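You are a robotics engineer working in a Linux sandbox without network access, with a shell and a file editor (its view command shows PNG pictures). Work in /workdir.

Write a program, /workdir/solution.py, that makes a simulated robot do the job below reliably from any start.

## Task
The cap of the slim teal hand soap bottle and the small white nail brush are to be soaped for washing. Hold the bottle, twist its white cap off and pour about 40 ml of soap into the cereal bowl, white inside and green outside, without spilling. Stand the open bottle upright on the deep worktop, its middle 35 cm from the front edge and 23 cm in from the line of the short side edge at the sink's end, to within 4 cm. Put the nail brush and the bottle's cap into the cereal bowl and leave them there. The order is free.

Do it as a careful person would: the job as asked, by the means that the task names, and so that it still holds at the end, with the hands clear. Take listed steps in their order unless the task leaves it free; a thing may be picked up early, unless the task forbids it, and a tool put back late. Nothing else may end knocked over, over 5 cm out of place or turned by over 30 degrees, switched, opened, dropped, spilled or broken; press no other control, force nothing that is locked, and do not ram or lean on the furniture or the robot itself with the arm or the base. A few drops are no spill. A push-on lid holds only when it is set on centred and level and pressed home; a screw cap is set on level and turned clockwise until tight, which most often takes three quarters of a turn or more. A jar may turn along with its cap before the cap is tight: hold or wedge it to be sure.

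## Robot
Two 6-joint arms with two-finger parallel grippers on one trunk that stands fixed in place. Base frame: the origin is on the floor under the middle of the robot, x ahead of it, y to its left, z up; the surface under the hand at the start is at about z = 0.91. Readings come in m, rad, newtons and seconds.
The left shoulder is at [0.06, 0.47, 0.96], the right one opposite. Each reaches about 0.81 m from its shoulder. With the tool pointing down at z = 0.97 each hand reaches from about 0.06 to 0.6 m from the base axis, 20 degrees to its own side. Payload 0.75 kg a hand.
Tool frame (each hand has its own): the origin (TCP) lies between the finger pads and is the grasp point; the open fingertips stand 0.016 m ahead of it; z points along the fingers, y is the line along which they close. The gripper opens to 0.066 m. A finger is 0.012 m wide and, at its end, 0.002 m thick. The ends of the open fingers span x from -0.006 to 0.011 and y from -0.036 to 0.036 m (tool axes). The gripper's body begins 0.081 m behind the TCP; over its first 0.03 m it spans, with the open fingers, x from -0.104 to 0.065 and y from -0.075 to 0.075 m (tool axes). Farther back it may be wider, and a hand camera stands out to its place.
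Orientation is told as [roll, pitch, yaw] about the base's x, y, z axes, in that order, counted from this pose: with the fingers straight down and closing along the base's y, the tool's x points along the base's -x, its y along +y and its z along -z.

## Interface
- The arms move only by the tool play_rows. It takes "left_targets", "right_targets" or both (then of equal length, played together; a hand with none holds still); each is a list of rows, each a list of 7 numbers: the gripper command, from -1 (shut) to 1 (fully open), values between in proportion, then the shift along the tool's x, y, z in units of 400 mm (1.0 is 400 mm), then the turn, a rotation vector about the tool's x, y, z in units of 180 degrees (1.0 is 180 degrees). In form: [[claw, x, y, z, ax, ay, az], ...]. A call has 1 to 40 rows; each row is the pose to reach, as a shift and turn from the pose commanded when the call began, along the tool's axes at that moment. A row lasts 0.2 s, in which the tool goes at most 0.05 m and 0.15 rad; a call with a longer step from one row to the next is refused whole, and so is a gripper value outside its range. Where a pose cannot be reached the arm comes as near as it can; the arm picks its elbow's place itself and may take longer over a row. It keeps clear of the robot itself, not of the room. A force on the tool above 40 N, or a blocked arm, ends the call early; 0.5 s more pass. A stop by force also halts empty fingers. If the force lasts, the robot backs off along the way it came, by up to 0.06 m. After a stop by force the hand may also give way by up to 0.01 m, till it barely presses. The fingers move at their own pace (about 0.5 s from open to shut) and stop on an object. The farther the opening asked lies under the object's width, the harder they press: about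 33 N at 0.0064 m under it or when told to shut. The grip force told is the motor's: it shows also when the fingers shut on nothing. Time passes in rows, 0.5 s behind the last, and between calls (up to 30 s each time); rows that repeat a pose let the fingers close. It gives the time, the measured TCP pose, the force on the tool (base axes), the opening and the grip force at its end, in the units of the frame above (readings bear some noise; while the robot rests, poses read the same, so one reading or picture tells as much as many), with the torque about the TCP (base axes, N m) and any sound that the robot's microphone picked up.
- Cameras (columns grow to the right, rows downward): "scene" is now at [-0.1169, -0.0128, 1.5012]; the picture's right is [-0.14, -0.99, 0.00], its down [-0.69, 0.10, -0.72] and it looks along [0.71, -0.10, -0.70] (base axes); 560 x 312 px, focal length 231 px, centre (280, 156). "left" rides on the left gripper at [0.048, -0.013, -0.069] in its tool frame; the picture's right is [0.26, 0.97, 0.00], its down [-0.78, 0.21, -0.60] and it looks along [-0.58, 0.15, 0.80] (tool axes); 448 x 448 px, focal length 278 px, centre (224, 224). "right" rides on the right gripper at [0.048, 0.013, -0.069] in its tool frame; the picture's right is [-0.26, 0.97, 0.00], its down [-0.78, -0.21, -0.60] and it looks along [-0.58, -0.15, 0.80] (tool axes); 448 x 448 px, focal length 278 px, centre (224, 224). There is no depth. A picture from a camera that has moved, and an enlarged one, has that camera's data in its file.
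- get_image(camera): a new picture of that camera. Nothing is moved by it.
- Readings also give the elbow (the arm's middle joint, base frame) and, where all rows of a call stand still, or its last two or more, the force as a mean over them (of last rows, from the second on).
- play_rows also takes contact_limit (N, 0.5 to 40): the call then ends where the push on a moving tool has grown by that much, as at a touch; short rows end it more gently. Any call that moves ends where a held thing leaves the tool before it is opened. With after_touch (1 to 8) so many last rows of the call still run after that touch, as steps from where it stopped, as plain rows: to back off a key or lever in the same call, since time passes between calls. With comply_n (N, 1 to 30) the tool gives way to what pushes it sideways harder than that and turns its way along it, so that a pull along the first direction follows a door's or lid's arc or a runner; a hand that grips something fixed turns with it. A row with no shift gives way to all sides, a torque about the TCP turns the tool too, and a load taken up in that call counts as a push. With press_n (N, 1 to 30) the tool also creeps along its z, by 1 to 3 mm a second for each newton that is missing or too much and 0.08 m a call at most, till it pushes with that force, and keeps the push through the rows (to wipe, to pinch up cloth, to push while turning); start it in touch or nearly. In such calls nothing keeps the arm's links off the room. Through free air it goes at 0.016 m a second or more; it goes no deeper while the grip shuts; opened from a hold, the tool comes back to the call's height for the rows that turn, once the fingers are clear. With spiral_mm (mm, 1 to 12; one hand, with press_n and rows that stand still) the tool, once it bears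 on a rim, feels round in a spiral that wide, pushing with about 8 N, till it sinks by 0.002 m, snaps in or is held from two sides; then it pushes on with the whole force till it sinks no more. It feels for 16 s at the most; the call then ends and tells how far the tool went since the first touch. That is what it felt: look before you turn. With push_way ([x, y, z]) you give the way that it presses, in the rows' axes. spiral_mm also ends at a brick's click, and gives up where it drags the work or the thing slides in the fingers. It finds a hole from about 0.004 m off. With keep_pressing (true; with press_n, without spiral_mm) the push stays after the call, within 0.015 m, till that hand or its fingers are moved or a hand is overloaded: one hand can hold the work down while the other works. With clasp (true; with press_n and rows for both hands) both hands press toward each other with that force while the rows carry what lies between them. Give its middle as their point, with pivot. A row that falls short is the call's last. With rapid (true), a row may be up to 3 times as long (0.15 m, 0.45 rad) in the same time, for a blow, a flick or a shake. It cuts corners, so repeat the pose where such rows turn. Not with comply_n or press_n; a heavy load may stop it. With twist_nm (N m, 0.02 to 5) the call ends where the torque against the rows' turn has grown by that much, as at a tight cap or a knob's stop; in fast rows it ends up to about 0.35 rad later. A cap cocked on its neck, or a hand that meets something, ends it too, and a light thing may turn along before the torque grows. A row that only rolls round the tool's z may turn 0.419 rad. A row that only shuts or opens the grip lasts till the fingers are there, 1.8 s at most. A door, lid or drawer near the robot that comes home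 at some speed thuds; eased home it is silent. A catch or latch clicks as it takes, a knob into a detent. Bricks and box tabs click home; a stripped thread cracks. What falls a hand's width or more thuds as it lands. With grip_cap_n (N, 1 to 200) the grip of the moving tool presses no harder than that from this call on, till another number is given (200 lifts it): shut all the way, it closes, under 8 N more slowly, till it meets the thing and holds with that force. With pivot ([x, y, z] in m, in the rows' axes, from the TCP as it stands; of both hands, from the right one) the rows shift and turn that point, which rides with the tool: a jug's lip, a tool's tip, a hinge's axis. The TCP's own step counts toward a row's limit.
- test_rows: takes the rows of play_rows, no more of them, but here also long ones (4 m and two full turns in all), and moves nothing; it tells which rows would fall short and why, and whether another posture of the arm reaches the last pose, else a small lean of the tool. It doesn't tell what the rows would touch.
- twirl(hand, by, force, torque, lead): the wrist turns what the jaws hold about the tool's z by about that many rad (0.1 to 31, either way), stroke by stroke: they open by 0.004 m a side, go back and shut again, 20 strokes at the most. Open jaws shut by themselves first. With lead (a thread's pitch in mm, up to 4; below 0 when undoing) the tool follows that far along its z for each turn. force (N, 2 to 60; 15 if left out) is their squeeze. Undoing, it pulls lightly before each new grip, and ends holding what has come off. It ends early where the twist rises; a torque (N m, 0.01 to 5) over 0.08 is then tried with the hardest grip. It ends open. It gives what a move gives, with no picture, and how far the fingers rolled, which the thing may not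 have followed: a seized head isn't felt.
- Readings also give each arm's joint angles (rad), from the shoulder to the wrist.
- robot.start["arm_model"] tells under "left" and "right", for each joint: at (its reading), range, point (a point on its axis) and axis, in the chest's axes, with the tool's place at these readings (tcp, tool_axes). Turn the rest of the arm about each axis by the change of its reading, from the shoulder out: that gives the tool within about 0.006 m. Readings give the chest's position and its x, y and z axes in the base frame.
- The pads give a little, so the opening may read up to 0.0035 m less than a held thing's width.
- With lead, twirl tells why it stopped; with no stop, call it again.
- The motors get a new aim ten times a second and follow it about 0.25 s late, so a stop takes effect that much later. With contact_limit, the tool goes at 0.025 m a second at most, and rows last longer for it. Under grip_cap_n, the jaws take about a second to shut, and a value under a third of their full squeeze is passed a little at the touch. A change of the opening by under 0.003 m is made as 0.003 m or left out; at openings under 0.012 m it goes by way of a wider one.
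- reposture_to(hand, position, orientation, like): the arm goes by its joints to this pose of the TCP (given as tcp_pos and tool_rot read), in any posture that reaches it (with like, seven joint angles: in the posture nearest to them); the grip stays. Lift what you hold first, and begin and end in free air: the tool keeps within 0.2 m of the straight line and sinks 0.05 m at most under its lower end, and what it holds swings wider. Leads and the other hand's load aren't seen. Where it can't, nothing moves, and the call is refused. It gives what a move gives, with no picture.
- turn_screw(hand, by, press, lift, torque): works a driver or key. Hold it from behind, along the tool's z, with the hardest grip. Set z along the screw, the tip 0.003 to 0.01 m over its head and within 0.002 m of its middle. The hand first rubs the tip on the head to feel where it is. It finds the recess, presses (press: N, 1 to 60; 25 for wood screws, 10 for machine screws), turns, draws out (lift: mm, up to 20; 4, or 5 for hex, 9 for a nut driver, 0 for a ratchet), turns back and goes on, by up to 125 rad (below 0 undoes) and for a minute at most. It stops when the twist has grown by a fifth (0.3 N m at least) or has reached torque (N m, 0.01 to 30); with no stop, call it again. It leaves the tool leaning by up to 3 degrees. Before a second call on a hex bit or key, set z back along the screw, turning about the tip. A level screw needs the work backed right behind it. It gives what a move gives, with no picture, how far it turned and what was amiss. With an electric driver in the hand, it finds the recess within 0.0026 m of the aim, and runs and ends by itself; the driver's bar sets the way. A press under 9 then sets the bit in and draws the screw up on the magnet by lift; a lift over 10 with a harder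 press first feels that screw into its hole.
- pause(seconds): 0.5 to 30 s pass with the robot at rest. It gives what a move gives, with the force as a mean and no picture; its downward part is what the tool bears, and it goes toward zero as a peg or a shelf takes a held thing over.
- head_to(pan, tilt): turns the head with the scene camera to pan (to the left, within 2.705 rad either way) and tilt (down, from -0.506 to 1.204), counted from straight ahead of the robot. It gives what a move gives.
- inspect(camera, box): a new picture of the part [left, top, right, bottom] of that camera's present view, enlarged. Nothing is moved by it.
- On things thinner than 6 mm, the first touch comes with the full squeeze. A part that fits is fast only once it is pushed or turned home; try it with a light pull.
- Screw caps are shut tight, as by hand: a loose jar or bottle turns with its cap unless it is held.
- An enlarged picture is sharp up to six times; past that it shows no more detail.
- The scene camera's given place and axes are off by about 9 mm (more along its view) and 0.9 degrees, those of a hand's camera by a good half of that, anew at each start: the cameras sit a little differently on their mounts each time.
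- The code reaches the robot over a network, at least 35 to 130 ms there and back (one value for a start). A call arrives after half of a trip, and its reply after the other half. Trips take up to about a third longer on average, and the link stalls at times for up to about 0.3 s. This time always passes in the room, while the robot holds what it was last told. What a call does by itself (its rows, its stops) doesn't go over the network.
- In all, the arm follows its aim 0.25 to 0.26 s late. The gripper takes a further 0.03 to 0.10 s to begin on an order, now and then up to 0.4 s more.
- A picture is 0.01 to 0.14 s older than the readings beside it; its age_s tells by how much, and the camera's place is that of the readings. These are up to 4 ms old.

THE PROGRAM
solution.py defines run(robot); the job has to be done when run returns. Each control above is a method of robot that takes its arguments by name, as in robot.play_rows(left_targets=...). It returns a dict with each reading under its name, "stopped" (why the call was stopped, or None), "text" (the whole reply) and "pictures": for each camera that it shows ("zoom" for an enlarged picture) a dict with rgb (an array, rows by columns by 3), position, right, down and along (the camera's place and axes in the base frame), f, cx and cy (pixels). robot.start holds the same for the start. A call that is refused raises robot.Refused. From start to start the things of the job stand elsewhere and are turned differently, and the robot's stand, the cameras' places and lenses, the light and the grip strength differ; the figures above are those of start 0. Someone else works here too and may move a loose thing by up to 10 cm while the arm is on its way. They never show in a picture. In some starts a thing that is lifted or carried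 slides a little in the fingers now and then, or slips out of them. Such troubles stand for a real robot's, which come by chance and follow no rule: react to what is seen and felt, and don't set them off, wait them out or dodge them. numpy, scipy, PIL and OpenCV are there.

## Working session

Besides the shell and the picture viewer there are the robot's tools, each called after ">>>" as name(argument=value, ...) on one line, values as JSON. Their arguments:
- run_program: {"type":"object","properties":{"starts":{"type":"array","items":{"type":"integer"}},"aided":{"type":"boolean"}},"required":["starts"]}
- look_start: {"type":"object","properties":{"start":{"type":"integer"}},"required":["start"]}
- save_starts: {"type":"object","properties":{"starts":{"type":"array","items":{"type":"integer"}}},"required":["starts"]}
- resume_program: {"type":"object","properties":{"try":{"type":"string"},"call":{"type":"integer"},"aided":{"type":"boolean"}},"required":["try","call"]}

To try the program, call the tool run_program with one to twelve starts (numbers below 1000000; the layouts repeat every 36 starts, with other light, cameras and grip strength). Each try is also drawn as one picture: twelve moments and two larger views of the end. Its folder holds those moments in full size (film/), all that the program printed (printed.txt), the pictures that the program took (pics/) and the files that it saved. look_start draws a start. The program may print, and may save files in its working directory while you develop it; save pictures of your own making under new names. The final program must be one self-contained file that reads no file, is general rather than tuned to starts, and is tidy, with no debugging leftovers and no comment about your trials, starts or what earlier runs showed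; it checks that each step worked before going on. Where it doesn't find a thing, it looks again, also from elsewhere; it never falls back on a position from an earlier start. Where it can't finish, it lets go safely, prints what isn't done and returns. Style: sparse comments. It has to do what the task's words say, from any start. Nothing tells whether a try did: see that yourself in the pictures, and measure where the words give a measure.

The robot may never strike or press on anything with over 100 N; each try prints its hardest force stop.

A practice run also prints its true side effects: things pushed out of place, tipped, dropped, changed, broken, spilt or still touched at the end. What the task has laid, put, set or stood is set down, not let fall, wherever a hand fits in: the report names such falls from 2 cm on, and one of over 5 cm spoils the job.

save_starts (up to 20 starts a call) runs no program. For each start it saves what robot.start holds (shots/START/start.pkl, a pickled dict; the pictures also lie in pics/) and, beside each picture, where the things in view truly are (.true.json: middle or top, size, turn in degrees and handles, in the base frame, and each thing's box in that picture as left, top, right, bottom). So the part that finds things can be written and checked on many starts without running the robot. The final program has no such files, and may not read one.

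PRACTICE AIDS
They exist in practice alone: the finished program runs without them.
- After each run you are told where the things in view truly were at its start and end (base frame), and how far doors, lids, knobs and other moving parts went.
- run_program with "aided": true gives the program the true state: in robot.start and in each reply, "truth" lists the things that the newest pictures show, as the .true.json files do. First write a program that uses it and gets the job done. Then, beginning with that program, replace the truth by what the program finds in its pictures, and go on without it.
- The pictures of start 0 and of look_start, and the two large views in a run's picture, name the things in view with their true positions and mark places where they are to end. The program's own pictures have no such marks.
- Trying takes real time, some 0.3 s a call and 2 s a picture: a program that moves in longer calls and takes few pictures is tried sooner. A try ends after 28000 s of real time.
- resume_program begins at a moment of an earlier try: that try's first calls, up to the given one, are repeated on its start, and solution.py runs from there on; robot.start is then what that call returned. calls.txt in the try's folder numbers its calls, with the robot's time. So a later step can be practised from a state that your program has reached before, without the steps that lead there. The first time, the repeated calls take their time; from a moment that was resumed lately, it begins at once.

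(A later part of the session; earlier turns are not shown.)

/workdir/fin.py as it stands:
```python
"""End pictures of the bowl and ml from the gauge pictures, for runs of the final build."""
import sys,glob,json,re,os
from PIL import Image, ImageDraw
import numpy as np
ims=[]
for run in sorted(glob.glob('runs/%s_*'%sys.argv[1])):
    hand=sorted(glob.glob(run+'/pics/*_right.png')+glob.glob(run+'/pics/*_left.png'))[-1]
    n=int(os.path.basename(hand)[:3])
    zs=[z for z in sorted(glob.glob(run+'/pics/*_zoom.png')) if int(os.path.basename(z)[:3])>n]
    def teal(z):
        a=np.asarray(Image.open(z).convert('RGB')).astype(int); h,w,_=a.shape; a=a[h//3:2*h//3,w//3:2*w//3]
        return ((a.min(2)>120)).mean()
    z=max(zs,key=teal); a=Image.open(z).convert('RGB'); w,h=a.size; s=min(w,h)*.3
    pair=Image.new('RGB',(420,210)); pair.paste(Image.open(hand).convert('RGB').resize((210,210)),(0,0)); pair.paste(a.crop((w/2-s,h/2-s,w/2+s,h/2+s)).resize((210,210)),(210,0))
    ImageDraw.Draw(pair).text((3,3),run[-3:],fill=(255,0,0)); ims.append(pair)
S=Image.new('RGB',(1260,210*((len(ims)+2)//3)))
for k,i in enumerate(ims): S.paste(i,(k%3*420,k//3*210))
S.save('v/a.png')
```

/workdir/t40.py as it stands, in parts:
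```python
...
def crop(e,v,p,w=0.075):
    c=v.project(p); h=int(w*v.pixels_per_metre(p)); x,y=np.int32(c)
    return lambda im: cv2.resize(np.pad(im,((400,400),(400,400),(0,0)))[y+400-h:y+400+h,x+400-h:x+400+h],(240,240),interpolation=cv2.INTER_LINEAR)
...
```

View /workdir/runs/042_start162/film.png

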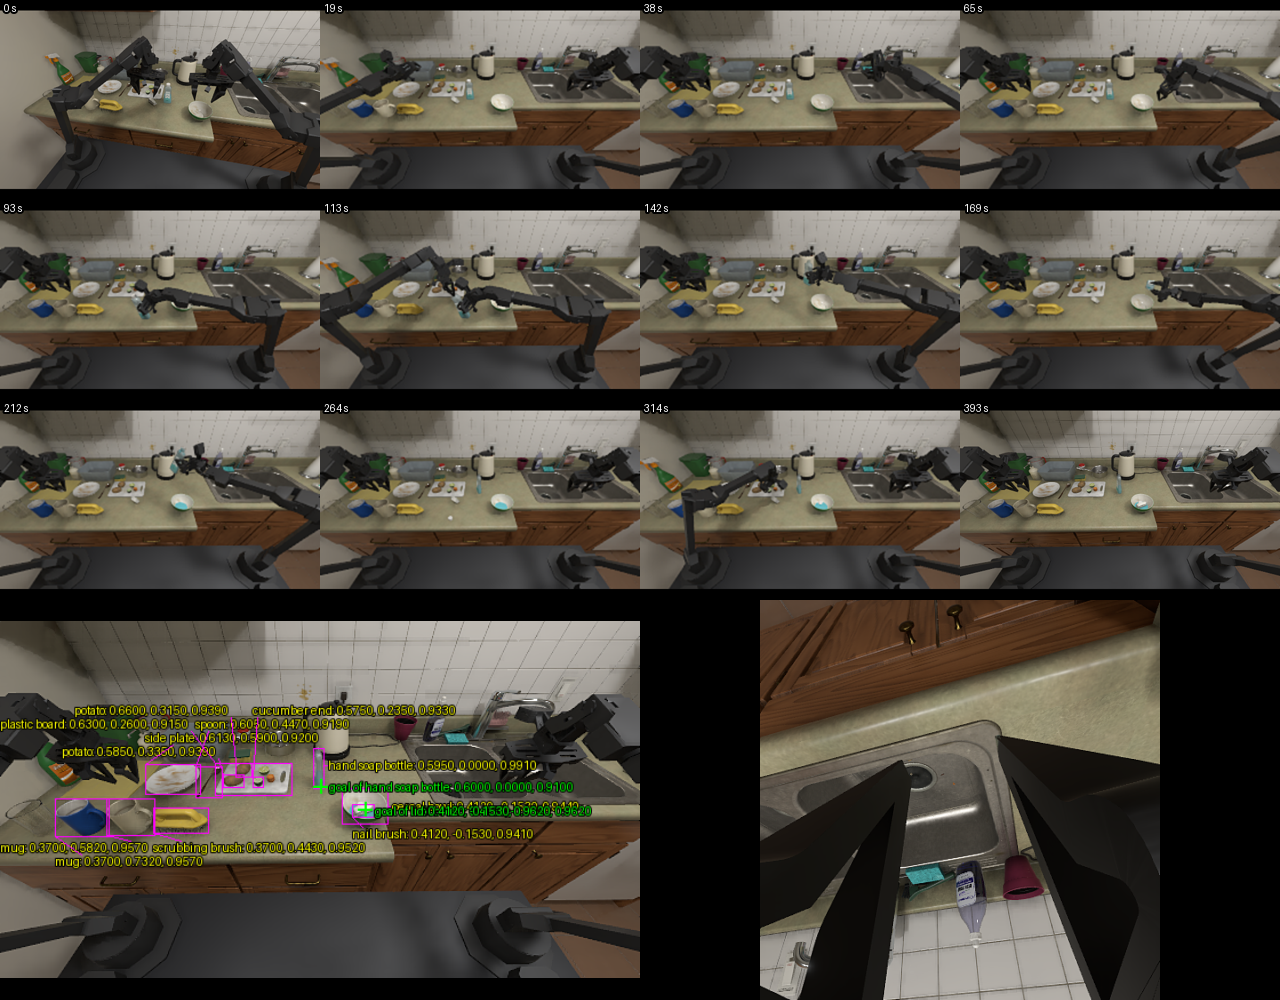

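```bash
cd /workdir && grep -n -E "truth|open\(|pickle|imwrite|\.save\(|np\.load|import |debug|TODO" solution.py; echo ---; grep -n "#" solution.py | head -60; echo ---; grep -n "print(" solution.py; python3 -m py_compile solution.py && echo compiled
```

```text
5:import heapq
6:from collections import Counter, namedtuple
7:from itertools import product
9:import cv2
10:import numpy as np
11:from scipy import ndimage
12:from scipy.optimize import least_squares, minimize
13:from scipy.spatial.distance import cdist
14:from scipy.spatial.transform import Rotation
---
31:# ---------------------------------------------------------------- geometry
128:# ---------------------------------------------------------------- arm kinematics
196:# ---------------------------------------------------------------- moving
354:# ---------------------------------------------------------------- pictures
595:# ---------------------------------------------------------------- the things of the job
604:# Half width, half thickness and height of the bottle's sections.
624:# Radius and height along the inside of the bowl, and the millilitres up to there.
632:# The tool's pose on a thing before the jaws shut, and the thing's pose in the tool after it.
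765:# ---------------------------------------------------------------- finding
767:# The stretch of worktop, from its corner, that is searched and worked on.
967:# ---------------------------------------------------------------- keeping clear
976:# What a route keeps to, best first: room round the arm, room round the bottle should it slide, the bottle's tilt.
1168:# ---------------------------------------------------------------- ways of doing each step
1387:# ---------------------------------------------------------------- keeping track of things
1528:# ---------------------------------------------------------------- the job
1573:    # ------------------------------------------------------------ getting about
1614:    # ------------------------------------------------------------ looking
1669:    # ------------------------------------------------------------ getting ready
1741:    # ------------------------------------------------------------ picking and placing
1876:    # ------------------------------------------------------------ the cap
1949:    # ------------------------------------------------------------ the soap
1990:    # ------------------------------------------------------------ putting things in their places
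2054:    # ------------------------------------------------------------ the order of things
---
2105:            print(f"Trouble in {words}: {trouble}")
2122:            print("Not done:", words)
compiled
```

>>> run_program(starts=[168,169,170,171,172,173,174,175,176,177,178,179])

```text
start 168: the program ran to its end; ended at 316 s after 251 calls; force stops 0; side effects: none; picture: runs/043_start168/film.png
truly, at the start (base frame, m): hand soap bottle middle [0.594, -0.179, 0.991], turned 58.0 degrees; cereal bowl middle [0.418, -0.243, 0.944], turned -76.0 degrees; deep worktop top [0.69, 0.27, 0.91], turned -90.0 degrees; nail brush middle [0.356, -0.039, 0.929], turned -171.0 degrees; lid middle [0.594, -0.179, 1.068], turned 58.0 degrees; mug middle [0.42, 0.432, 0.957], turned -90.0 degrees; mug middle [0.42, 0.582, 0.957], turned -90.0 degrees; scrubbing brush middle [0.42, 0.293, 0.952], turned -90.0 degrees; tumbler middle [0.42, 0.75, 0.956], turned -90.0 degrees; side plate middle [0.663, 0.44, 0.92], turned -90.0 degrees
truly, at the end (base frame, m): hand soap bottle middle [0.647, -0.148, 0.991], turned -21.0 degrees; cereal bowl middle [0.418, -0.243, 0.944], turned -76.0 degrees; deep worktop top [0.69, 0.27, 0.91], turned -90.0 degrees; nail brush middle [0.423, -0.254, 0.952], turned 113.0 degrees; lid middle [0.428, -0.242, 0.925], turned -29.0 degrees; mug middle [0.42, 0.432, 0.957], turned -90.0 degrees; mug middle [0.42, 0.582, 0.957], turned -90.0 degrees; scrubbing brush middle [0.42, 0.293, 0.952], turned -90.0 degrees; tumbler middle [0.42, 0.75, 0.956], turned -90.0 degrees; side plate middle [0.663, 0.44, 0.92], turned -90.0 degrees
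truly, parts that move: soap pump slides from 0 (shut) to 13 (open) mm: -0 at the start, -0 to -0 on the way, -0 at the end; wide utensil drawer slides from 0 (shut) to 420 (open) mm: 0 at the start, 0 to 0 on the way, 0 at the end; kettle lid turns from 0 (shut) to 82 (open) degrees: -0 at the start, -0 to -0 on the way, -0 at the end; cutlery drawer slides from 0 (shut) to 420 (open) mm: 0 at the start, 0 to 0 on the way, 0 at the end

start 169: the program ran to its end; ended at 338 s after 253 calls; force stops 0; side effects: none; picture: runs/043_start169/film.png
truly, at the start (base frame, m): hand soap bottle middle [0.542, 0.14, 0.991], turned -173.0 degrees; cereal bowl middle [0.368, 0.082, 0.944], turned 87.0 degrees; deep worktop top [0.64, 0.52, 0.91], turned -90.0 degrees; nail brush middle [0.376, 0.288, 0.929], turned -92.0 degrees; lid middle [0.542, 0.14, 1.068], turned -173.0 degrees; scrubbing brush middle [0.37, 0.543, 0.952], turned -90.0 degrees; cucumber end middle [0.575, 0.335, 0.933], turned -90.0 degrees; carrot top middle [0.6, 0.29, 0.933], turned -90.0 degrees; potato middle [0.585, 0.435, 0.939], turned -70.0 degrees; plastic board middle [0.63, 0.36, 0.915], turned -90.0 degrees; squeezed lime half middle [0.65, 0.325, 0.932], turned -90.0 degrees
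truly, at the end (base frame, m): hand soap bottle middle [0.599, 0.099, 0.991], turned 118.0 degrees; cereal bowl middle [0.368, 0.082, 0.944], turned 87.0 degrees; deep worktop top [0.64, 0.52, 0.91], turned -90.0 degrees; nail brush middle [0.37, 0.076, 0.942], turned 177.0 degrees; lid middle [0.379, 0.1, 0.925], turned 62.0 degrees; scrubbing brush middle [0.37, 0.543, 0.952], turned -90.0 degrees; mug middle [0.37, 0.682, 0.957], turned -90.0 degrees; potato middle [0.585, 0.435, 0.939], turned -70.0 degrees; cucumber end middle [0.575, 0.335, 0.933], turned -90.0 degrees; carrot top middle [0.6, 0.29, 0.933], turned -90.0 degrees; spoon middle [0.605, 0.547, 0.919], turned -10.0 degrees; plastic board middle [0.63, 0.36, 0.915], turned -90.0 degrees; potato middle [0.66, 0.415, 0.939], turned -20.0 degrees; squeezed lime half middle [0.65, 0.325, 0.932], turned -90.0 degrees; mug middle [0.37, 0.832, 0.957], turned -90.0 degrees; side plate middle [0.613, 0.69, 0.92], turned -90.0 degrees
truly, parts that move: cutlery drawer slides from 0 (shut) to 420 (open) mm: 0 at the start, 0 to 0 on the way, 0 at the end; kettle lid turns from 0 (shut) to 82 (open) degrees: -0 at the start, -0 to -0 on the way, -0 at the end

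start 170: the program ran to its end; ended at 352 s after 274 calls; force stops 0; side effects: none; picture: runs/043_start170/film.png
truly, at the start (base frame, m): hand soap bottle middle [0.577, 0.19, 0.991], turned 41.0 degrees; cereal bowl middle [0.589, 0.0, 0.944], turned 59.0 degrees; deep worktop top [0.69, 0.57, 0.91], turned -90.0 degrees; nail brush middle [0.436, 0.257, 0.929], turned -152.0 degrees; lid middle [0.577, 0.19, 1.068], turned 41.0 degrees; scrubbing brush middle [0.42, 0.593, 0.952], turned -90.0 degrees; cucumber end middle [0.625, 0.385, 0.933], turned -90.0 degrees; carrot top middle [0.65, 0.34, 0.933], turned -90.0 degrees
truly, at the end (base frame, m): hand soap bottle middle [0.654, 0.144, 0.991], turned -60.0 degrees; cereal bowl middle [0.588, 0.0, 0.944], turned 57.0 degrees; deep worktop top [0.69, 0.57, 0.91], turned -90.0 degrees; nail brush middle [0.581, 0.012, 0.952], turned 152.0 degrees; scrubbing brush middle [0.42, 0.593, 0.952], turned -90.0 degrees; mug middle [0.42, 0.732, 0.957], turned -90.0 degrees; potato middle [0.635, 0.485, 0.939], turned -70.0 degrees; cucumber end middle [0.625, 0.385, 0.933], turned -90.0 degrees; carrot top middle [0.65, 0.34, 0.933], turned -90.0 degrees; plastic board middle [0.68, 0.41, 0.915], turned -90.0 degrees
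truly, parts that move: cutlery drawer slides from 0 (shut) to 420 (open) mm: 0 at the start, 0 to 0 on the way, 0 at the end; kettle lid turns from 0 (shut) to 82 (open) degrees: -0 at the start, -0 to -0 on the way, -0 at the end; towel drawer slides from 0 (shut) to 420 (open) mm: 0 at the start, 0 to 0 on the way, 0 at the end

start 171: the program ran to its end; ended at 321 s after 237 calls; force stops 0; side effects: none; picture: runs/043_start171/film.png
truly, at the start (base frame, m): hand soap bottle middle [0.519, 0.055, 0.991], turned 172.0 degrees; cereal bowl middle [0.382, -0.083, 0.944], turned 87.0 degrees; deep worktop top [0.64, 0.42, 0.91], turned -90.0 degrees; nail brush middle [0.452, 0.201, 0.929], turned -179.0 degrees; lid middle [0.519, 0.055, 1.068], turned 171.0 degrees; cucumber end middle [0.575, 0.235, 0.933], turned -90.0 degrees; carrot top middle [0.6, 0.19, 0.933], turned -90.0 degrees; scrubbing brush middle [0.37, 0.443, 0.952], turned -90.0 degrees
truly, at the end (base frame, m): hand soap bottle middle [0.6, 0.004, 0.991], turned 127.0 degrees; cereal bowl middle [0.382, -0.083, 0.944], turned 87.0 degrees; deep worktop top [0.64, 0.42, 0.91], turned -90.0 degrees; nail brush middle [0.377, -0.073, 0.952], turned 136.0 degrees; lid middle [0.372, -0.081, 0.925], turned 97.0 degrees; scrubbing brush middle [0.37, 0.443, 0.952], turned -90.0 degrees; mug middle [0.37, 0.582, 0.957], turned -90.0 degrees; mug middle [0.37, 0.732, 0.957], turned -90.0 degrees; potato middle [0.585, 0.335, 0.939], turned -70.0 degrees; side plate middle [0.613, 0.59, 0.92], turned -90.0 degrees; spoon middle [0.605, 0.447, 0.919], turned -10.0 degrees; cucumber end middle [0.575, 0.235, 0.933], turned -90.0 degrees; potato middle [0.66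, 0.315, 0.939], turned -20.0 degrees
truly, parts that move: cutlery drawer slides from 0 (shut) to 420 (open) mm: 0 at the start, 0 to 0 on the way, 0 at the end; kettle lid turns from 0 (shut) to 82 (open) degrees: -0 at the start, -0 to -0 on the way, -0 at the end

start 172: the program ran to its end; ended at 299 s after 219 calls; force stops 0; side effects: none; picture: runs/043_start172/film.png
truly, at the start (base frame, m): hand soap bottle middle [0.564, 0.207, 0.991], turned 88.0 degrees; cereal bowl middle [0.401, 0.006, 0.944], turned -66.0 degrees; deep worktop top [0.69, 0.57, 0.91], turned -90.0 degrees; nail brush middle [0.405, 0.274, 0.929], turned 118.0 degrees; lid middle [0.564, 0.207, 1.068], turned 88.0 degrees
truly, at the end (base frame, m): hand soap bottle middle [0.65, 0.148, 0.991], turned 175.0 degrees; cereal bowl middle [0.401, 0.006, 0.944], turned -66.0 degrees; deep worktop top [0.69, 0.57, 0.91], turned -90.0 degrees; nail brush middle [0.402, 0.009, 0.941], turned -178.0 degrees; lid middle [0.397, 0.039, 0.932], turned 146.0 degrees; scrubbing brush middle [0.42, 0.593, 0.952], turned -90.0 degrees; mug middle [0.42, 0.732, 0.957], turned -90.0 degrees; potato middle [0.635, 0.485, 0.939], turned -70.0 degrees; cucumber end middle [0.625, 0.385, 0.933], turned -90.0 degrees; carrot top middle [0.65, 0.34, 0.933], turned -90.0 degrees; plastic board middle [0.68, 0.41, 0.915], turned -90.0 degrees
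truly, parts that move: cutlery drawer slides from 0 (shut) to 420 (open) mm: 0 at the start, 0 to 0 on the way, 0 at the end; kettle lid turns from 0 (shut) to 82 (open) degrees: -0 at the start, -0 to -0 on the way, -0 at the end; towel drawer slides from 0 (shut) to 420 (open) mm: 0 at the start, 0 to 0 on the way, 0 at the end

start 173: the program ran to its end; ended at 398 s after 314 calls; force stops 0; side effects: none; picture: runs/043_start173/film.png
truly, at the start (base frame, m): hand soap bottle middle [0.586, 0.003, 0.991], turned 131.0 degrees; cereal bowl middle [0.479, -0.16, 0.944], turned -156.0 degrees; deep worktop top [0.69, 0.37, 0.91], turned -90.0 degrees; nail brush middle [0.409, 0.138, 0.929], turned 160.0 degrees; lid middle [0.586, 0.003, 1.068], turned 131.0 degrees; mug middle [0.42, 0.532, 0.957], turned -90.0 degrees; scrubbing brush middle [0.42, 0.393, 0.952], turned -90.0 degrees; mug middle [0.42, 0.682, 0.957], turned -90.0 degrees
truly, at the end (base frame, m): hand soap bottle middle [0.644, -0.05, 0.991], turned -106.0 degrees; cereal bowl middle [0.479, -0.16, 0.944], turned -156.0 degrees; deep worktop top [0.69, 0.37, 0.91], turned -90.0 degrees; nail brush middle [0.484, -0.142, 0.949], turned 154.0 degrees; mug middle [0.42, 0.532, 0.957], turned -90.0 degrees; scrubbing brush middle [0.42, 0.393, 0.952], turned -90.0 degrees; mug middle [0.42, 0.682, 0.957], turned -90.0 degrees; side plate middle [0.663, 0.54, 0.92], turned -90.0 degrees; potato middle [0.635, 0.285, 0.939], turned -70.0 degrees; tumbler middle [0.42, 0.85, 0.956], turned -90.0 degrees; spoon middle [0.655, 0.397, 0.919], turned -10.0 degrees
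truly, parts that move: wide utensil drawer slides from 0 (shut) to 420 (open) mm: 0 at the start, 0 to 0 on the way, 0 at the end; cutlery drawer slides from 0 (shut) to 420 (open) mm: 0 at the start, 0 to 0 on the way, 0 at the end; kettle lid turns from 0 (shut) to 82 (open) degrees: -0 at the start, -0 to -0 on the way, -0 at the end

start 174: the program ran to its end; ended at 346 s after 282 calls; force stops 0; side effects: none; picture: runs/043_start174/film.png
truly, at the start (base frame, m): hand soap bottle middle [0.606, 0.005, 0.991], turned -107.0 degrees; cereal bowl middle [0.603, -0.213, 0.944], turned -9.0 degrees; deep worktop top [0.69, 0.37, 0.91], turned -90.0 degrees; nail brush middle [0.419, 0.077, 0.929], turned 96.0 degrees; lid middle [0.606, 0.005, 1.068], turned -107.0 degrees; mug middle [0.42, 0.532, 0.957], turned -90.0 degrees; scrubbing brush middle [0.42, 0.393, 0.952], turned -90.0 degrees; mug middle [0.42, 0.682, 0.957], turned -90.0 degrees; potato middle [0.635, 0.285, 0.939], turned -70.0 degrees; side plate middle [0.663, 0.54, 0.92], turned -90.0 degrees
truly, at the end (base frame, m): hand soap bottle middle [0.652, -0.054, 0.991], turned -160.0 degrees; cereal bowl middle [0.603, -0.213, 0.944], turned -9.0 degrees; deep worktop top [0.69, 0.37, 0.91], turned -90.0 degrees; nail brush middle [0.605, -0.231, 0.939], turned 2.0 degrees; lid middle [0.618, -0.199, 0.925], turned 19.0 degrees; mug middle [0.42, 0.532, 0.957], turned -90.0 degrees; scrubbing brush middle [0.42, 0.393, 0.952], turned -90.0 degrees; mug middle [0.42, 0.682, 0.957], turned -90.0 degrees; potato middle [0.635, 0.285, 0.939], turned -70.0 degrees; side plate middle [0.663, 0.54, 0.92], turned -90.0 degrees
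truly, parts that move: cutlery drawer slides from 0 (shut) to 420 (open) mm: 0 at the start, 0 to 0 on the way, 0 at the end; kettle lid turns from 0 (shut) to 82 (open) degrees: -0 at the start, -0 to -0 on the way, -0 at the end; towel drawer slides from 0 (shut) to 420 (open) mm: 0 at the start, 0 to 0 on the way, 0 at the end; kettle switch turns from 0 (shut) to 14 (open) degrees: 0 at the start, 0 to 0 on the way, 0 at the end

start 175: the program ran to its end; ended at 384 s after 292 calls; force stops 0; side effects: none; picture: runs/043_start175/film.png
truly, at the start (base frame, m): hand soap bottle middle [0.549, -0.102, 0.991], turned -118.0 degrees; cereal bowl middle [0.365, -0.181, 0.944], turned 53.0 degrees; deep worktop top [0.64, 0.32, 0.91], turned -90.0 degrees; nail brush middle [0.397, 0.172, 0.929], turned 126.0 degrees; lid middle [0.549, -0.102, 1.068], turned -118.0 degrees; mug middle [0.37, 0.482, 0.957], turned -90.0 degrees; scrubbing brush middle [0.37, 0.343, 0.952], turned -90.0 degrees; mug middle [0.37, 0.632, 0.957], turned -90.0 degrees; side plate middle [0.613, 0.49, 0.92], turned -90.0 degrees; tumbler middle [0.37, 0.8, 0.956], turned -90.0 degrees; potato middle [0.585, 0.235, 0.939], turned -70.0 degrees; spoon middle [0.605, 0.347, 0.919], turned -10.0 degrees
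truly, at the end (base frame, m): hand soap bottle middle [0.605, -0.094, 0.991], turned 161.0 degrees; cereal bowl middle [0.365, -0.181, 0.944], turned 53.0 degrees; deep worktop top [0.64, 0.32, 0.91], turned -90.0 degrees; nail brush middle [0.353, -0.168, 0.938], turned -138.0 degrees; mug middle [0.37, 0.482, 0.957], turned -90.0 degrees; scrubbing brush middle [0.37, 0.343, 0.952], turned -90.0 degrees; mug middle [0.37, 0.632, 0.957], turned -90.0 degrees; side plate middle [0.613, 0.49, 0.92], turned -90.0 degrees; tumbler middle [0.37, 0.8, 0.956], turned -90.0 degrees; potato middle [0.585, 0.235, 0.939], turned -70.0 degrees; spoon middle [0.605, 0.347, 0.919], turned -10.0 degrees; wide utensil drawer middle [0.465, 0.568, 0.756], slid to 0.0 (shut 0.0, open 0.42)
truly, parts that move: wide utensil drawer slides from 0 (shut) to 420 (open) mm: 0 at the start, 0 to 0 on the way, 0 at the end; soap pump slides from 0 (shut) to 13 (open) mm: -0 at the start, -0 to -0 on the way, -0 at the end; kettle lid turns from 0 (shut) to 82 (open) degrees: -0 at the start, -0 to -0 on the way, -0 at the end; cutlery drawer slides from 0 (shut) to 420 (open) mm: 0 at the start, 0 to 0 on the way, 0 at the end; towel drawer slides from 0 (shut) to 420 (open) mm: 0 at the start, 0 to 0 on the way, 0 at the end

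start 176: the program ran to its end; ended at 347 s after 279 calls; force stops 0; side effects: none; picture: runs/043_start176/film.png
truly, at the start (base frame, m): hand soap bottle middle [0.539, -0.157, 0.991], turned -153.0 degrees; cereal bowl middle [0.38, -0.191, 0.944], turned -25.0 degrees; deep worktop top [0.64, 0.32, 0.91], turned -90.0 degrees; nail brush middle [0.454, -0.021, 0.929], turned 103.0 degrees; lid middle [0.539, -0.157, 1.068], turned -153.0 degrees; mug middle [0.37, 0.482, 0.957], turned -90.0 degrees; scrubbing brush middle [0.37, 0.343, 0.952], turned -90.0 degrees; mug middle [0.37, 0.632, 0.957], turned -90.0 degrees; side plate middle [0.613, 0.49, 0.92], turned -90.0 degrees; tumbler middle [0.37, 0.8, 0.956], turned -90.0 degrees; potato middle [0.585, 0.235, 0.939], turned -70.0 degrees; spoon middle [0.605, 0.347, 0.919], turned -10.0 degrees; wide utensil drawer middle [0.465, 0.568, 0.756], slid to 0.0 (shut 0.0, open 0.42)
truly, at the end (base frame, m): hand soap bottle middle [0.604, -0.095, 0.991], turned -104.0 degrees; cereal bowl middle [0.38, -0.191, 0.944], turned -25.0 degrees; deep worktop top [0.64, 0.32, 0.91], turned -90.0 degrees; nail brush middle [0.381, -0.191, 0.94], turned -83.0 degrees; lid middle [0.41, -0.194, 0.931], turned -93.0 degrees; mug middle [0.37, 0.482, 0.957], turned -90.0 degrees; scrubbing brush middle [0.37, 0.343, 0.952], turned -90.0 degrees; mug middle [0.37, 0.632, 0.957], turned -90.0 degrees; side plate middle [0.613, 0.49, 0.92], turned -90.0 degrees; tumbler middle [0.37, 0.8, 0.956], turned -90.0 degrees; potato middle [0.585, 0.235, 0.939], turned -70.0 degrees; spoon middle [0.605, 0.347, 0.919], turned -10.0 degrees; wide utensil drawer middle [0.465, 0.568, 0.756],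 slid to 0.0 (shut 0.0, open 0.42)
truly, parts that move: wide utensil drawer slides from 0 (shut) to 420 (open) mm: 0 at the start, 0 to 0 on the way, 0 at the end; soap pump slides from 0 (shut) to 13 (open) mm: -0 at the start, -0 to -0 on the way, -0 at the end; kettle lid turns from 0 (shut) to 82 (open) degrees: -0 at the start, -0 to -0 on the way, -0 at the end; cutlery drawer slides from 0 (shut) to 420 (open) mm: 0 at the start, 0 to 0 on the way, 0 at the end; kettle switch turns from 0 (shut) to 14 (open) degrees: 0 at the start, 0 to 0 on the way, 0 at the end

start 177: the program ran to its end; ended at 339 s after 287 calls; force stops 0; side effects: none; picture: runs/043_start177/film.png
truly, at the start (base frame, m): hand soap bottle middle [0.559, -0.102, 0.991], turned 15.0 degrees; cereal bowl middle [0.353, -0.188, 0.944], turned -111.0 degrees; deep worktop top [0.64, 0.32, 0.91], turned -90.0 degrees; nail brush middle [0.39, 0.08, 0.929], turned 4.0 degrees; lid middle [0.559, -0.102, 1.068], turned 15.0 degrees; mug middle [0.37, 0.482, 0.957], turned -90.0 degrees; scrubbing brush middle [0.37, 0.343, 0.952], turned -90.0 degrees; mug middle [0.37, 0.632, 0.957], turned -90.0 degrees; side plate middle [0.613, 0.49, 0.92], turned -90.0 degrees; tumbler middle [0.37, 0.8, 0.956], turned -90.0 degrees; potato middle [0.585, 0.235, 0.939], turned -70.0 degrees; spoon middle [0.605, 0.347, 0.919], turned -10.0 degrees; wide utensil drawer middle [0.465, 0.568, 0.756], slid to 0.0 (shut 0.0, open 0.42)
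truly, at the end (base frame, m): hand soap bottle middle [0.598, -0.1, 0.991], turned -9.0 degrees; cereal bowl middle [0.353, -0.188, 0.944], turned -111.0 degrees; deep worktop top [0.64, 0.32, 0.91], turned -90.0 degrees; nail brush middle [0.353, -0.188, 0.939], turned -155.0 degrees; lid middle [0.376, -0.212, 0.931], turned 95.0 degrees; mug middle [0.37, 0.482, 0.957], turned -90.0 degrees; scrubbing brush middle [0.37, 0.343, 0.952], turned -90.0 degrees; mug middle [0.37, 0.632, 0.957], turned -90.0 degrees; side plate middle [0.613, 0.49, 0.92], turned -90.0 degrees; tumbler middle [0.37, 0.8, 0.956], turned -90.0 degrees; potato middle [0.585, 0.235, 0.939], turned -70.0 degrees; spoon middle [0.605, 0.347, 0.919], turned -10.0 degrees; wide utensil drawer middle [0.465, 0.568, 0.756], slid to 0.0 (shut 0.0, open 0.42)
truly, parts that move: wide utensil drawer slides from 0 (shut) to 420 (open) mm: 0 at the start, 0 to 0 on the way, 0 at the end; soap pump slides from 0 (shut) to 13 (open) mm: -0 at the start, -0 to -0 on the way, -0 at the end; kettle lid turns from 0 (shut) to 82 (open) degrees: -0 at the start, -0 to -0 on the way, -0 at the end; cutlery drawer slides from 0 (shut) to 420 (open) mm: 0 at the start, 0 to 0 on the way, 0 at the end
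Trouble in putting the nail brush in the bowl: the nail brush has been moved

start 178: the program ran to its end; ended at 345 s after 283 calls; force stops 0; side effects: none; picture: runs/043_start178/film.png
truly, at the start (base frame, m): hand soap bottle middle [0.517, 0.1, 0.991], turned -44.0 degrees; cereal bowl middle [0.53, -0.028, 0.944], turned -87.0 degrees; deep worktop top [0.64, 0.52, 0.91], turned -90.0 degrees; nail brush middle [0.326, 0.265, 0.929], turned -118.0 degrees; lid middle [0.517, 0.1, 1.068], turned -45.0 degrees; cucumber end middle [0.575, 0.335, 0.933], turned -90.0 degrees; carrot top middle [0.6, 0.29, 0.933], turned -90.0 degrees; scrubbing brush middle [0.37, 0.543, 0.952], turned -90.0 degrees
truly, at the end (base frame, m): hand soap bottle middle [0.602, 0.103, 0.991], turned -58.0 degrees; cereal bowl middle [0.53, -0.028, 0.944], turned -87.0 degrees; deep worktop top [0.64, 0.52, 0.91], turned -90.0 degrees; nail brush middle [0.521, -0.026, 0.949], turned -123.0 degrees; lid middle [0.546, -0.012, 0.928], turned -105.0 degrees; scrubbing brush middle [0.37, 0.543, 0.952], turned -90.0 degrees; mug middle [0.37, 0.682, 0.957], turned -90.0 degrees; potato middle [0.585, 0.435, 0.939], turned -70.0 degrees; cucumber end middle [0.575, 0.335, 0.933], turned -90.0 degrees; carrot top middle [0.6, 0.29, 0.933], turned -90.0 degrees; spoon middle [0.605, 0.547, 0.919], turned -10.0 degrees; plastic board middle [0.63, 0.36, 0.915], turned -90.0 degrees; potato middle [0.66, 0.415, 0.939], turned -20.0 degrees; mug middle [0.37, 0.832, 0.957], turned -90.0 degrees; squeezed lime half middle [0.65, 0.325, 0.932], turned -90.0 degrees; side plate middle [0.613, 0.69, 0.92], turned -90.0 degrees
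truly, parts that move: cutlery drawer slides from 0 (shut) to 420 (open) mm: 0 at the start, 0 to 0 on the way, 0 at the end; kettle lid turns from 0 (shut) to 82 (open) degrees: -0 at the start, -0 to -0 on the way, -0 at the end
Trouble in putting the nail brush in the bowl: the nail brush has been moved

start 179: the program ran to its end; ended at 333 s after 239 calls; force stops 0; side effects: none; picture: runs/043_start179/film.png
truly, at the start (base frame, m): hand soap bottle middle [0.549, 0.168, 0.991], turned -6.0 degrees; cereal bowl middle [0.45, 0.005, 0.944], turned 31.0 degrees; deep worktop top [0.64, 0.52, 0.91], turned -90.0 degrees; nail brush middle [0.367, 0.278, 0.929], turned -56.0 degrees; lid middle [0.549, 0.168, 1.068], turned -6.0 degrees; cucumber end middle [0.575, 0.335, 0.933], turned -90.0 degrees; carrot top middle [0.6, 0.29, 0.933], turned -90.0 degrees; scrubbing brush middle [0.37, 0.543, 0.952], turned -90.0 degrees; potato middle [0.585, 0.435, 0.939], turned -70.0 degrees
truly, at the end (base frame, m): hand soap bottle middle [0.611, 0.094, 0.991], turned -58.0 degrees; cereal bowl middle [0.45, 0.005, 0.944], turned 31.0 degrees; deep worktop top [0.64, 0.52, 0.91], turned -90.0 degrees; nail brush middle [0.46, 0.006, 0.952], turned -21.0 degrees; scrubbing brush middle [0.37, 0.543, 0.952], turned -90.0 degrees; mug middle [0.37, 0.682, 0.957], turned -90.0 degrees; potato middle [0.585, 0.435, 0.939], turned -70.0 degrees; cucumber end middle [0.575, 0.335, 0.933], turned -90.0 degrees; carrot top middle [0.6, 0.29, 0.933], turned -90.0 degrees; spoon middle [0.605, 0.547, 0.919], turned -10.0 degrees; plastic board middle [0.63, 0.36, 0.915], turned -90.0 degrees; potato middle [0.66, 0.415, 0.939], turned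 -20.0 degrees; squeezed lime half middle [0.65, 0.325, 0.932], turned -90.0 degrees; mug middle [0.37, 0.832, 0.957], turned -90.0 degrees; side plate middle [0.613, 0.69, 0.92], turned -90.0 degrees
truly, parts that move: cutlery drawer slides from 0 (shut) to 420 (open) mm: 0 at the start, 0 to 0 on the way, 0 at the end; kettle lid turns from 0 (shut) to 82 (open) degrees: -0 at the start, -0 to -0 on the way, -0 at the end
```

```bash
cd /workdir && python3 ml.py 043; python3 fin.py 043; cat ml2.py; cat runs/043_*/printed.txt
```

```text
168 33.8(0.9) 48.6(1.0) 44.7(1.0)
169 35.3(0.9) 39.8(0.9) 41.3(1.0)
170 31.8(1.0) 46.0(1.0) 42.4(1.0)
171 39.4(1.0) 44.6(0.9) 45.4(1.0)
172 29.2(1.0) 45.3(1.0) 41.3(1.0)
173 33.9(1.0) 40.2(0.9) 41.4(1.0)
174 36.6(0.9) 42.2(1.0) 42.5(1.0)
175 30.9(1.0) 48.0(0.9) 43.6(1.0)
176 34.5(1.0) 50.8(0.9) 46.3(1.0)
177 31.2(0.9) 46.6(0.8) 41.3(0.9)
178 35.8(1.0) 40.9(0.9) 42.8(1.0)
179 36.2(0.9) 43.7(1.0) 43.8(0.9)
import sys,glob,json,os
from PIL import Image
exec(open('/workdir/old/final038.py').read())
def load(p):
    d=json.load(open(p[:-3]+'json')); d['rgb']=np.asarray(Image.open(p).convert('RGB')); return View(d)
for run in sorted(sum([glob.glob('runs/%s_*'%a) for a in sys.argv[1:]],[])):
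    calls=[l.split() for l in open(run+'/calls.txt') if l.split() and l.split()[0].isdigit()]
    tint=worktop_tint(load([p for p in sorted(glob.glob(run+'/pics/*_scene.png'))][-1]))
    k=0; last=None; idx={}
    for i,c in enumerate(calls):
        if c[3]=='inspect':
            idx[i]=k
            if calls[i-1][3]=='pause' and calls[i+1][3]=='play_rows' and calls[min(i+2,len(calls)-1)][3]=='pause': last=k
            k+=1
    zs=sorted(glob.glob(run+'/pics/*_zoom.png')); after={k:calls[i-1][3] for i,k in idx.items()}
    out=[]
    for k in range(last,last-24,-1):
        v=load(zs[k]); v.close=False; v.grade(tint)
        c=v.on_level(v.size/2,TABLE+.04); P,s=fit_rim(v,fit_rim(v,Pose([c[0],c[1],TABLE]))[0])
        ml=soap_in_bowl(v,P,np.zeros(v.rgb.shape[:2],bool))
        out.append(('p' if after[k]=='pause' else '')+('%.0f'%ml if ml is not None else '?'))
        if ml is not None and ml<.1: break
    print(run[-3:],' '.join(out[::-1]))
Trouble in putting the nail brush in the bowl: the nail brush has been moved
Trouble in putting the nail brush in the bowl: the nail brush has been moved
```

View /workdir/v/a.png

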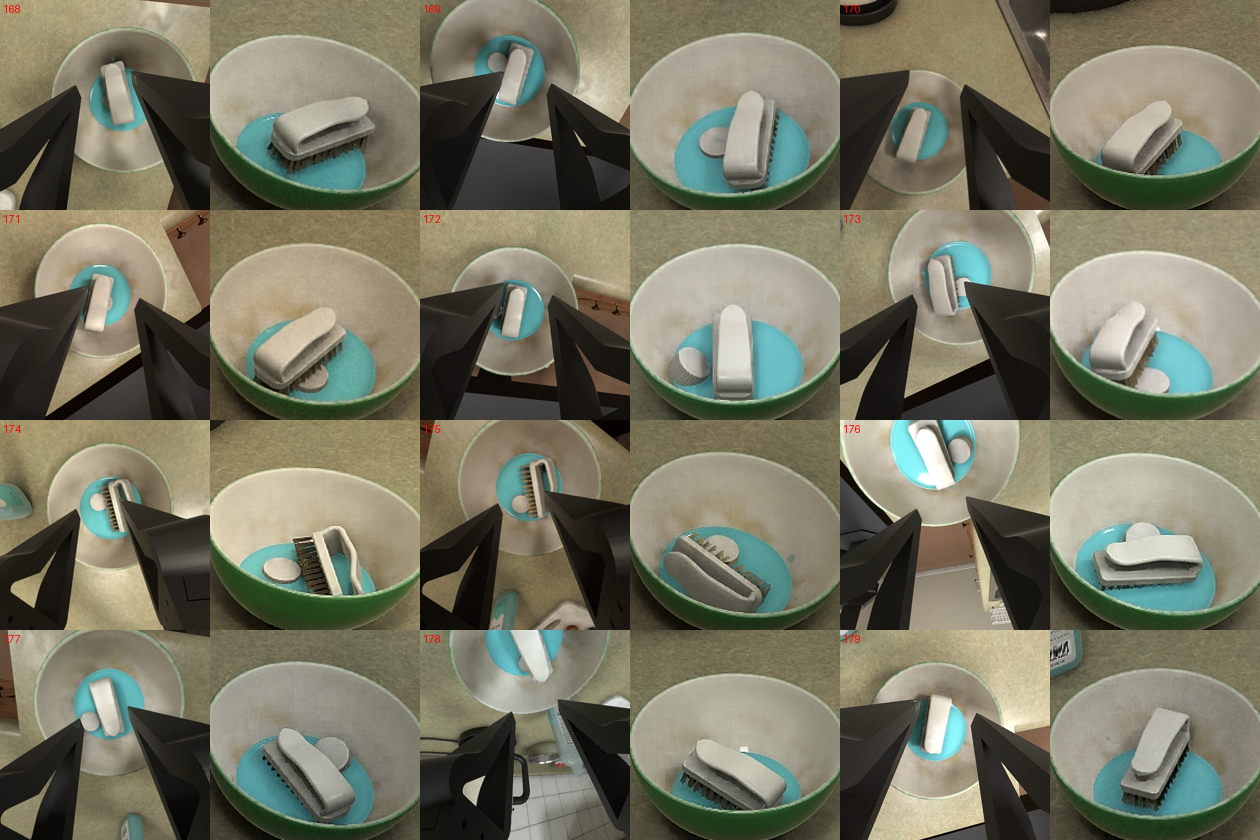

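```bash
cd /workdir && for s in 170 179; do ls runs/043_start$s/pics/*.png | xargs -n1 basename | tail -48 | tr '\n' ' '; echo; done
python3 - <<'E'
import glob,os
from PIL import Image, ImageDraw
S=Image.new('RGB',(1400,1200))
for r,s in enumerate((170,179)):
    ps=sorted(glob.glob(f'/workdir/runs/043_start{s}/pics/*.png'))[-42:]
    for k,p in enumerate(ps):
        a=Image.open(p).convert('RGB'); w,h=a.size
        if w>h: a=a.crop(((w-h)//2,0,(w+h)//2,h))
        a=a.resize((127,140)); ImageDraw.Draw(a).text((2,2),os.path.basename(p)[:5],fill=(255,0,0))
        S.paste(a,(k%11*127,r*600+k//11*140))
S.save('/workdir/v/b.png')
E
```

```text
180_zoom.png 182_zoom.png 185_zoom.png 187_zoom.png 189_zoom.png 191_zoom.png 195_zoom.png 198_zoom.png 199_zoom.png 201_zoom.png 204_zoom.png 205_zoom.png 206_zoom.png 218_zoom.png 219_zoom.png 220_zoom.png 221_zoom.png 226_zoom.png 234_zoom.png 240_zoom.png 241_left.png 247_zoom.png 248_left.png 249_left.png 255_zoom.png 258_left.png 266_left.png 267_zoom.png 268_zoom.png 269_zoom.png 270_zoom.png 273_zoom.png 274_left.png 277_zoom.png 278_left.png 279_left.png 283_zoom.png 284_left.png 285_left.png 290_zoom.png 292_zoom.png 297_left.png 305_left.png 306_zoom.png 307_zoom.png 309_zoom.png 310_zoom.png 311_zoom.png 
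154_zoom.png 156_zoom.png 159_zoom.png 161_zoom.png 163_zoom.png 166_zoom.png 168_zoom.png 170_zoom.png 172_zoom.png 175_zoom.png 177_zoom.png 179_zoom.png 181_zoom.png 184_zoom.png 186_zoom.png 188_zoom.png 190_zoom.png 194_zoom.png 197_zoom.png 198_zoom.png 200_zoom.png 203_zoom.png 204_zoom.png 205_zoom.png 217_zoom.png 218_zoom.png 219_zoom.png 220_zoom.png 223_right.png 231_right.png 232_zoom.png 233_zoom.png 234_zoom.png 235_zoom.png 240_zoom.png 241_left.png 244_zoom.png 245_left.png 252_zoom.png 254_zoom.png 256_zoom.png 262_left.png 268_left.png 269_zoom.png 270_zoom.png 273_zoom.png 274_zoom.png 275_zoom.png 
```

View /workdir/v/b.png

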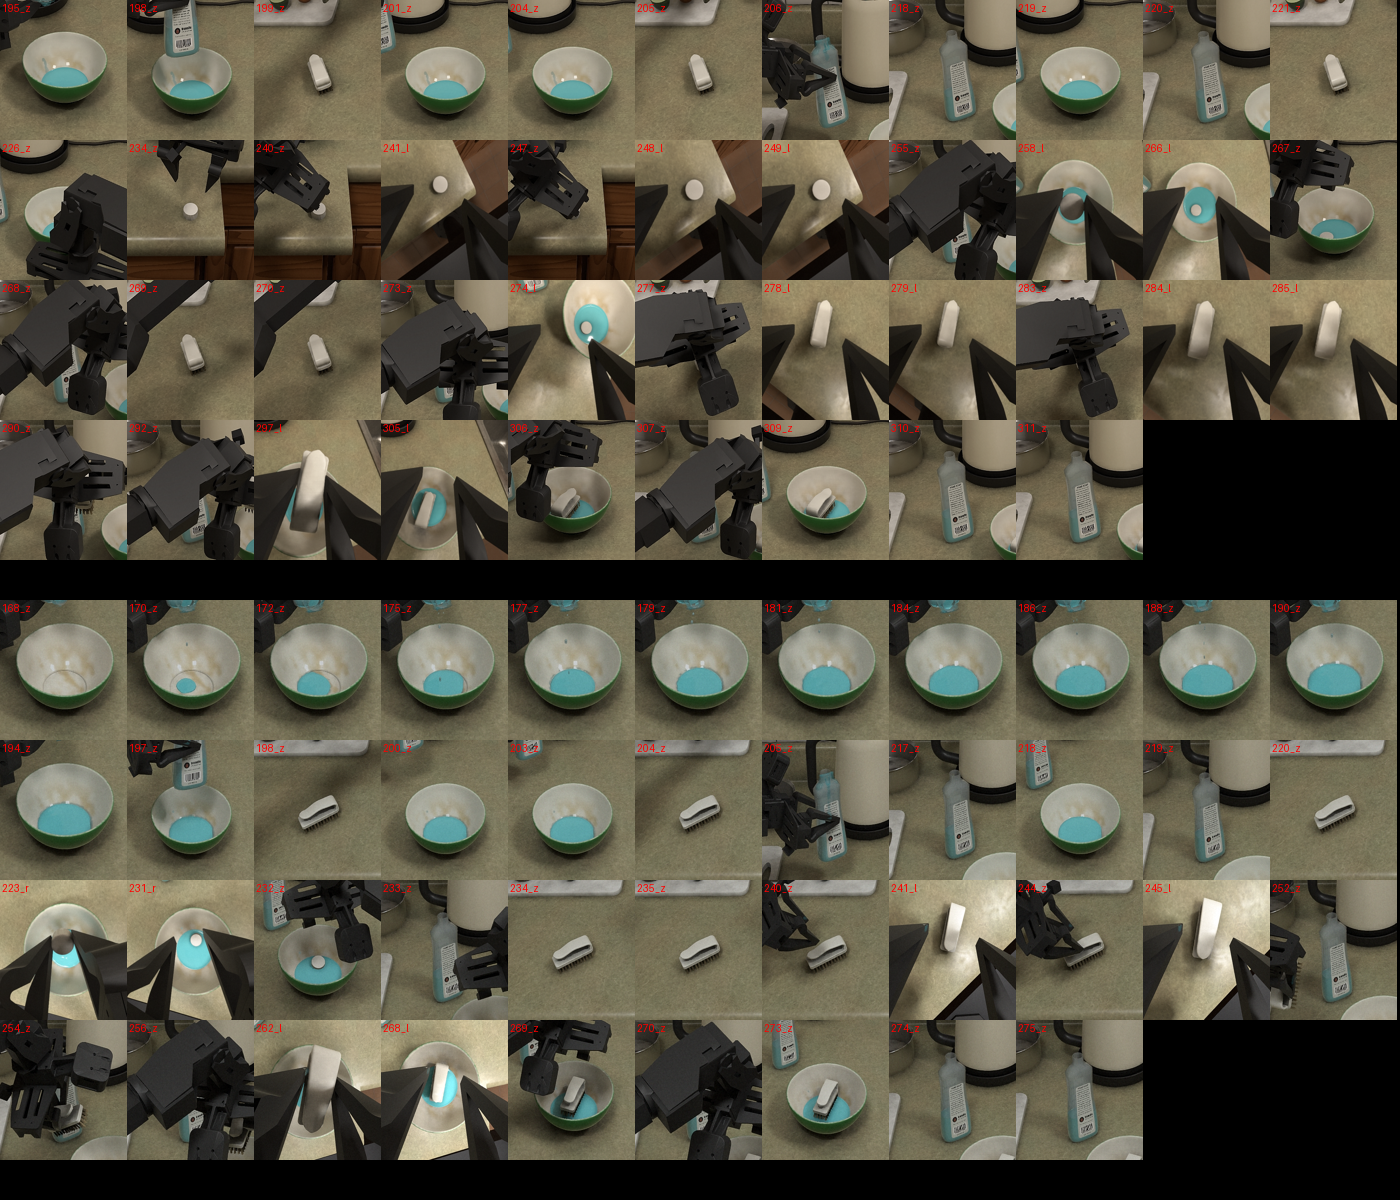

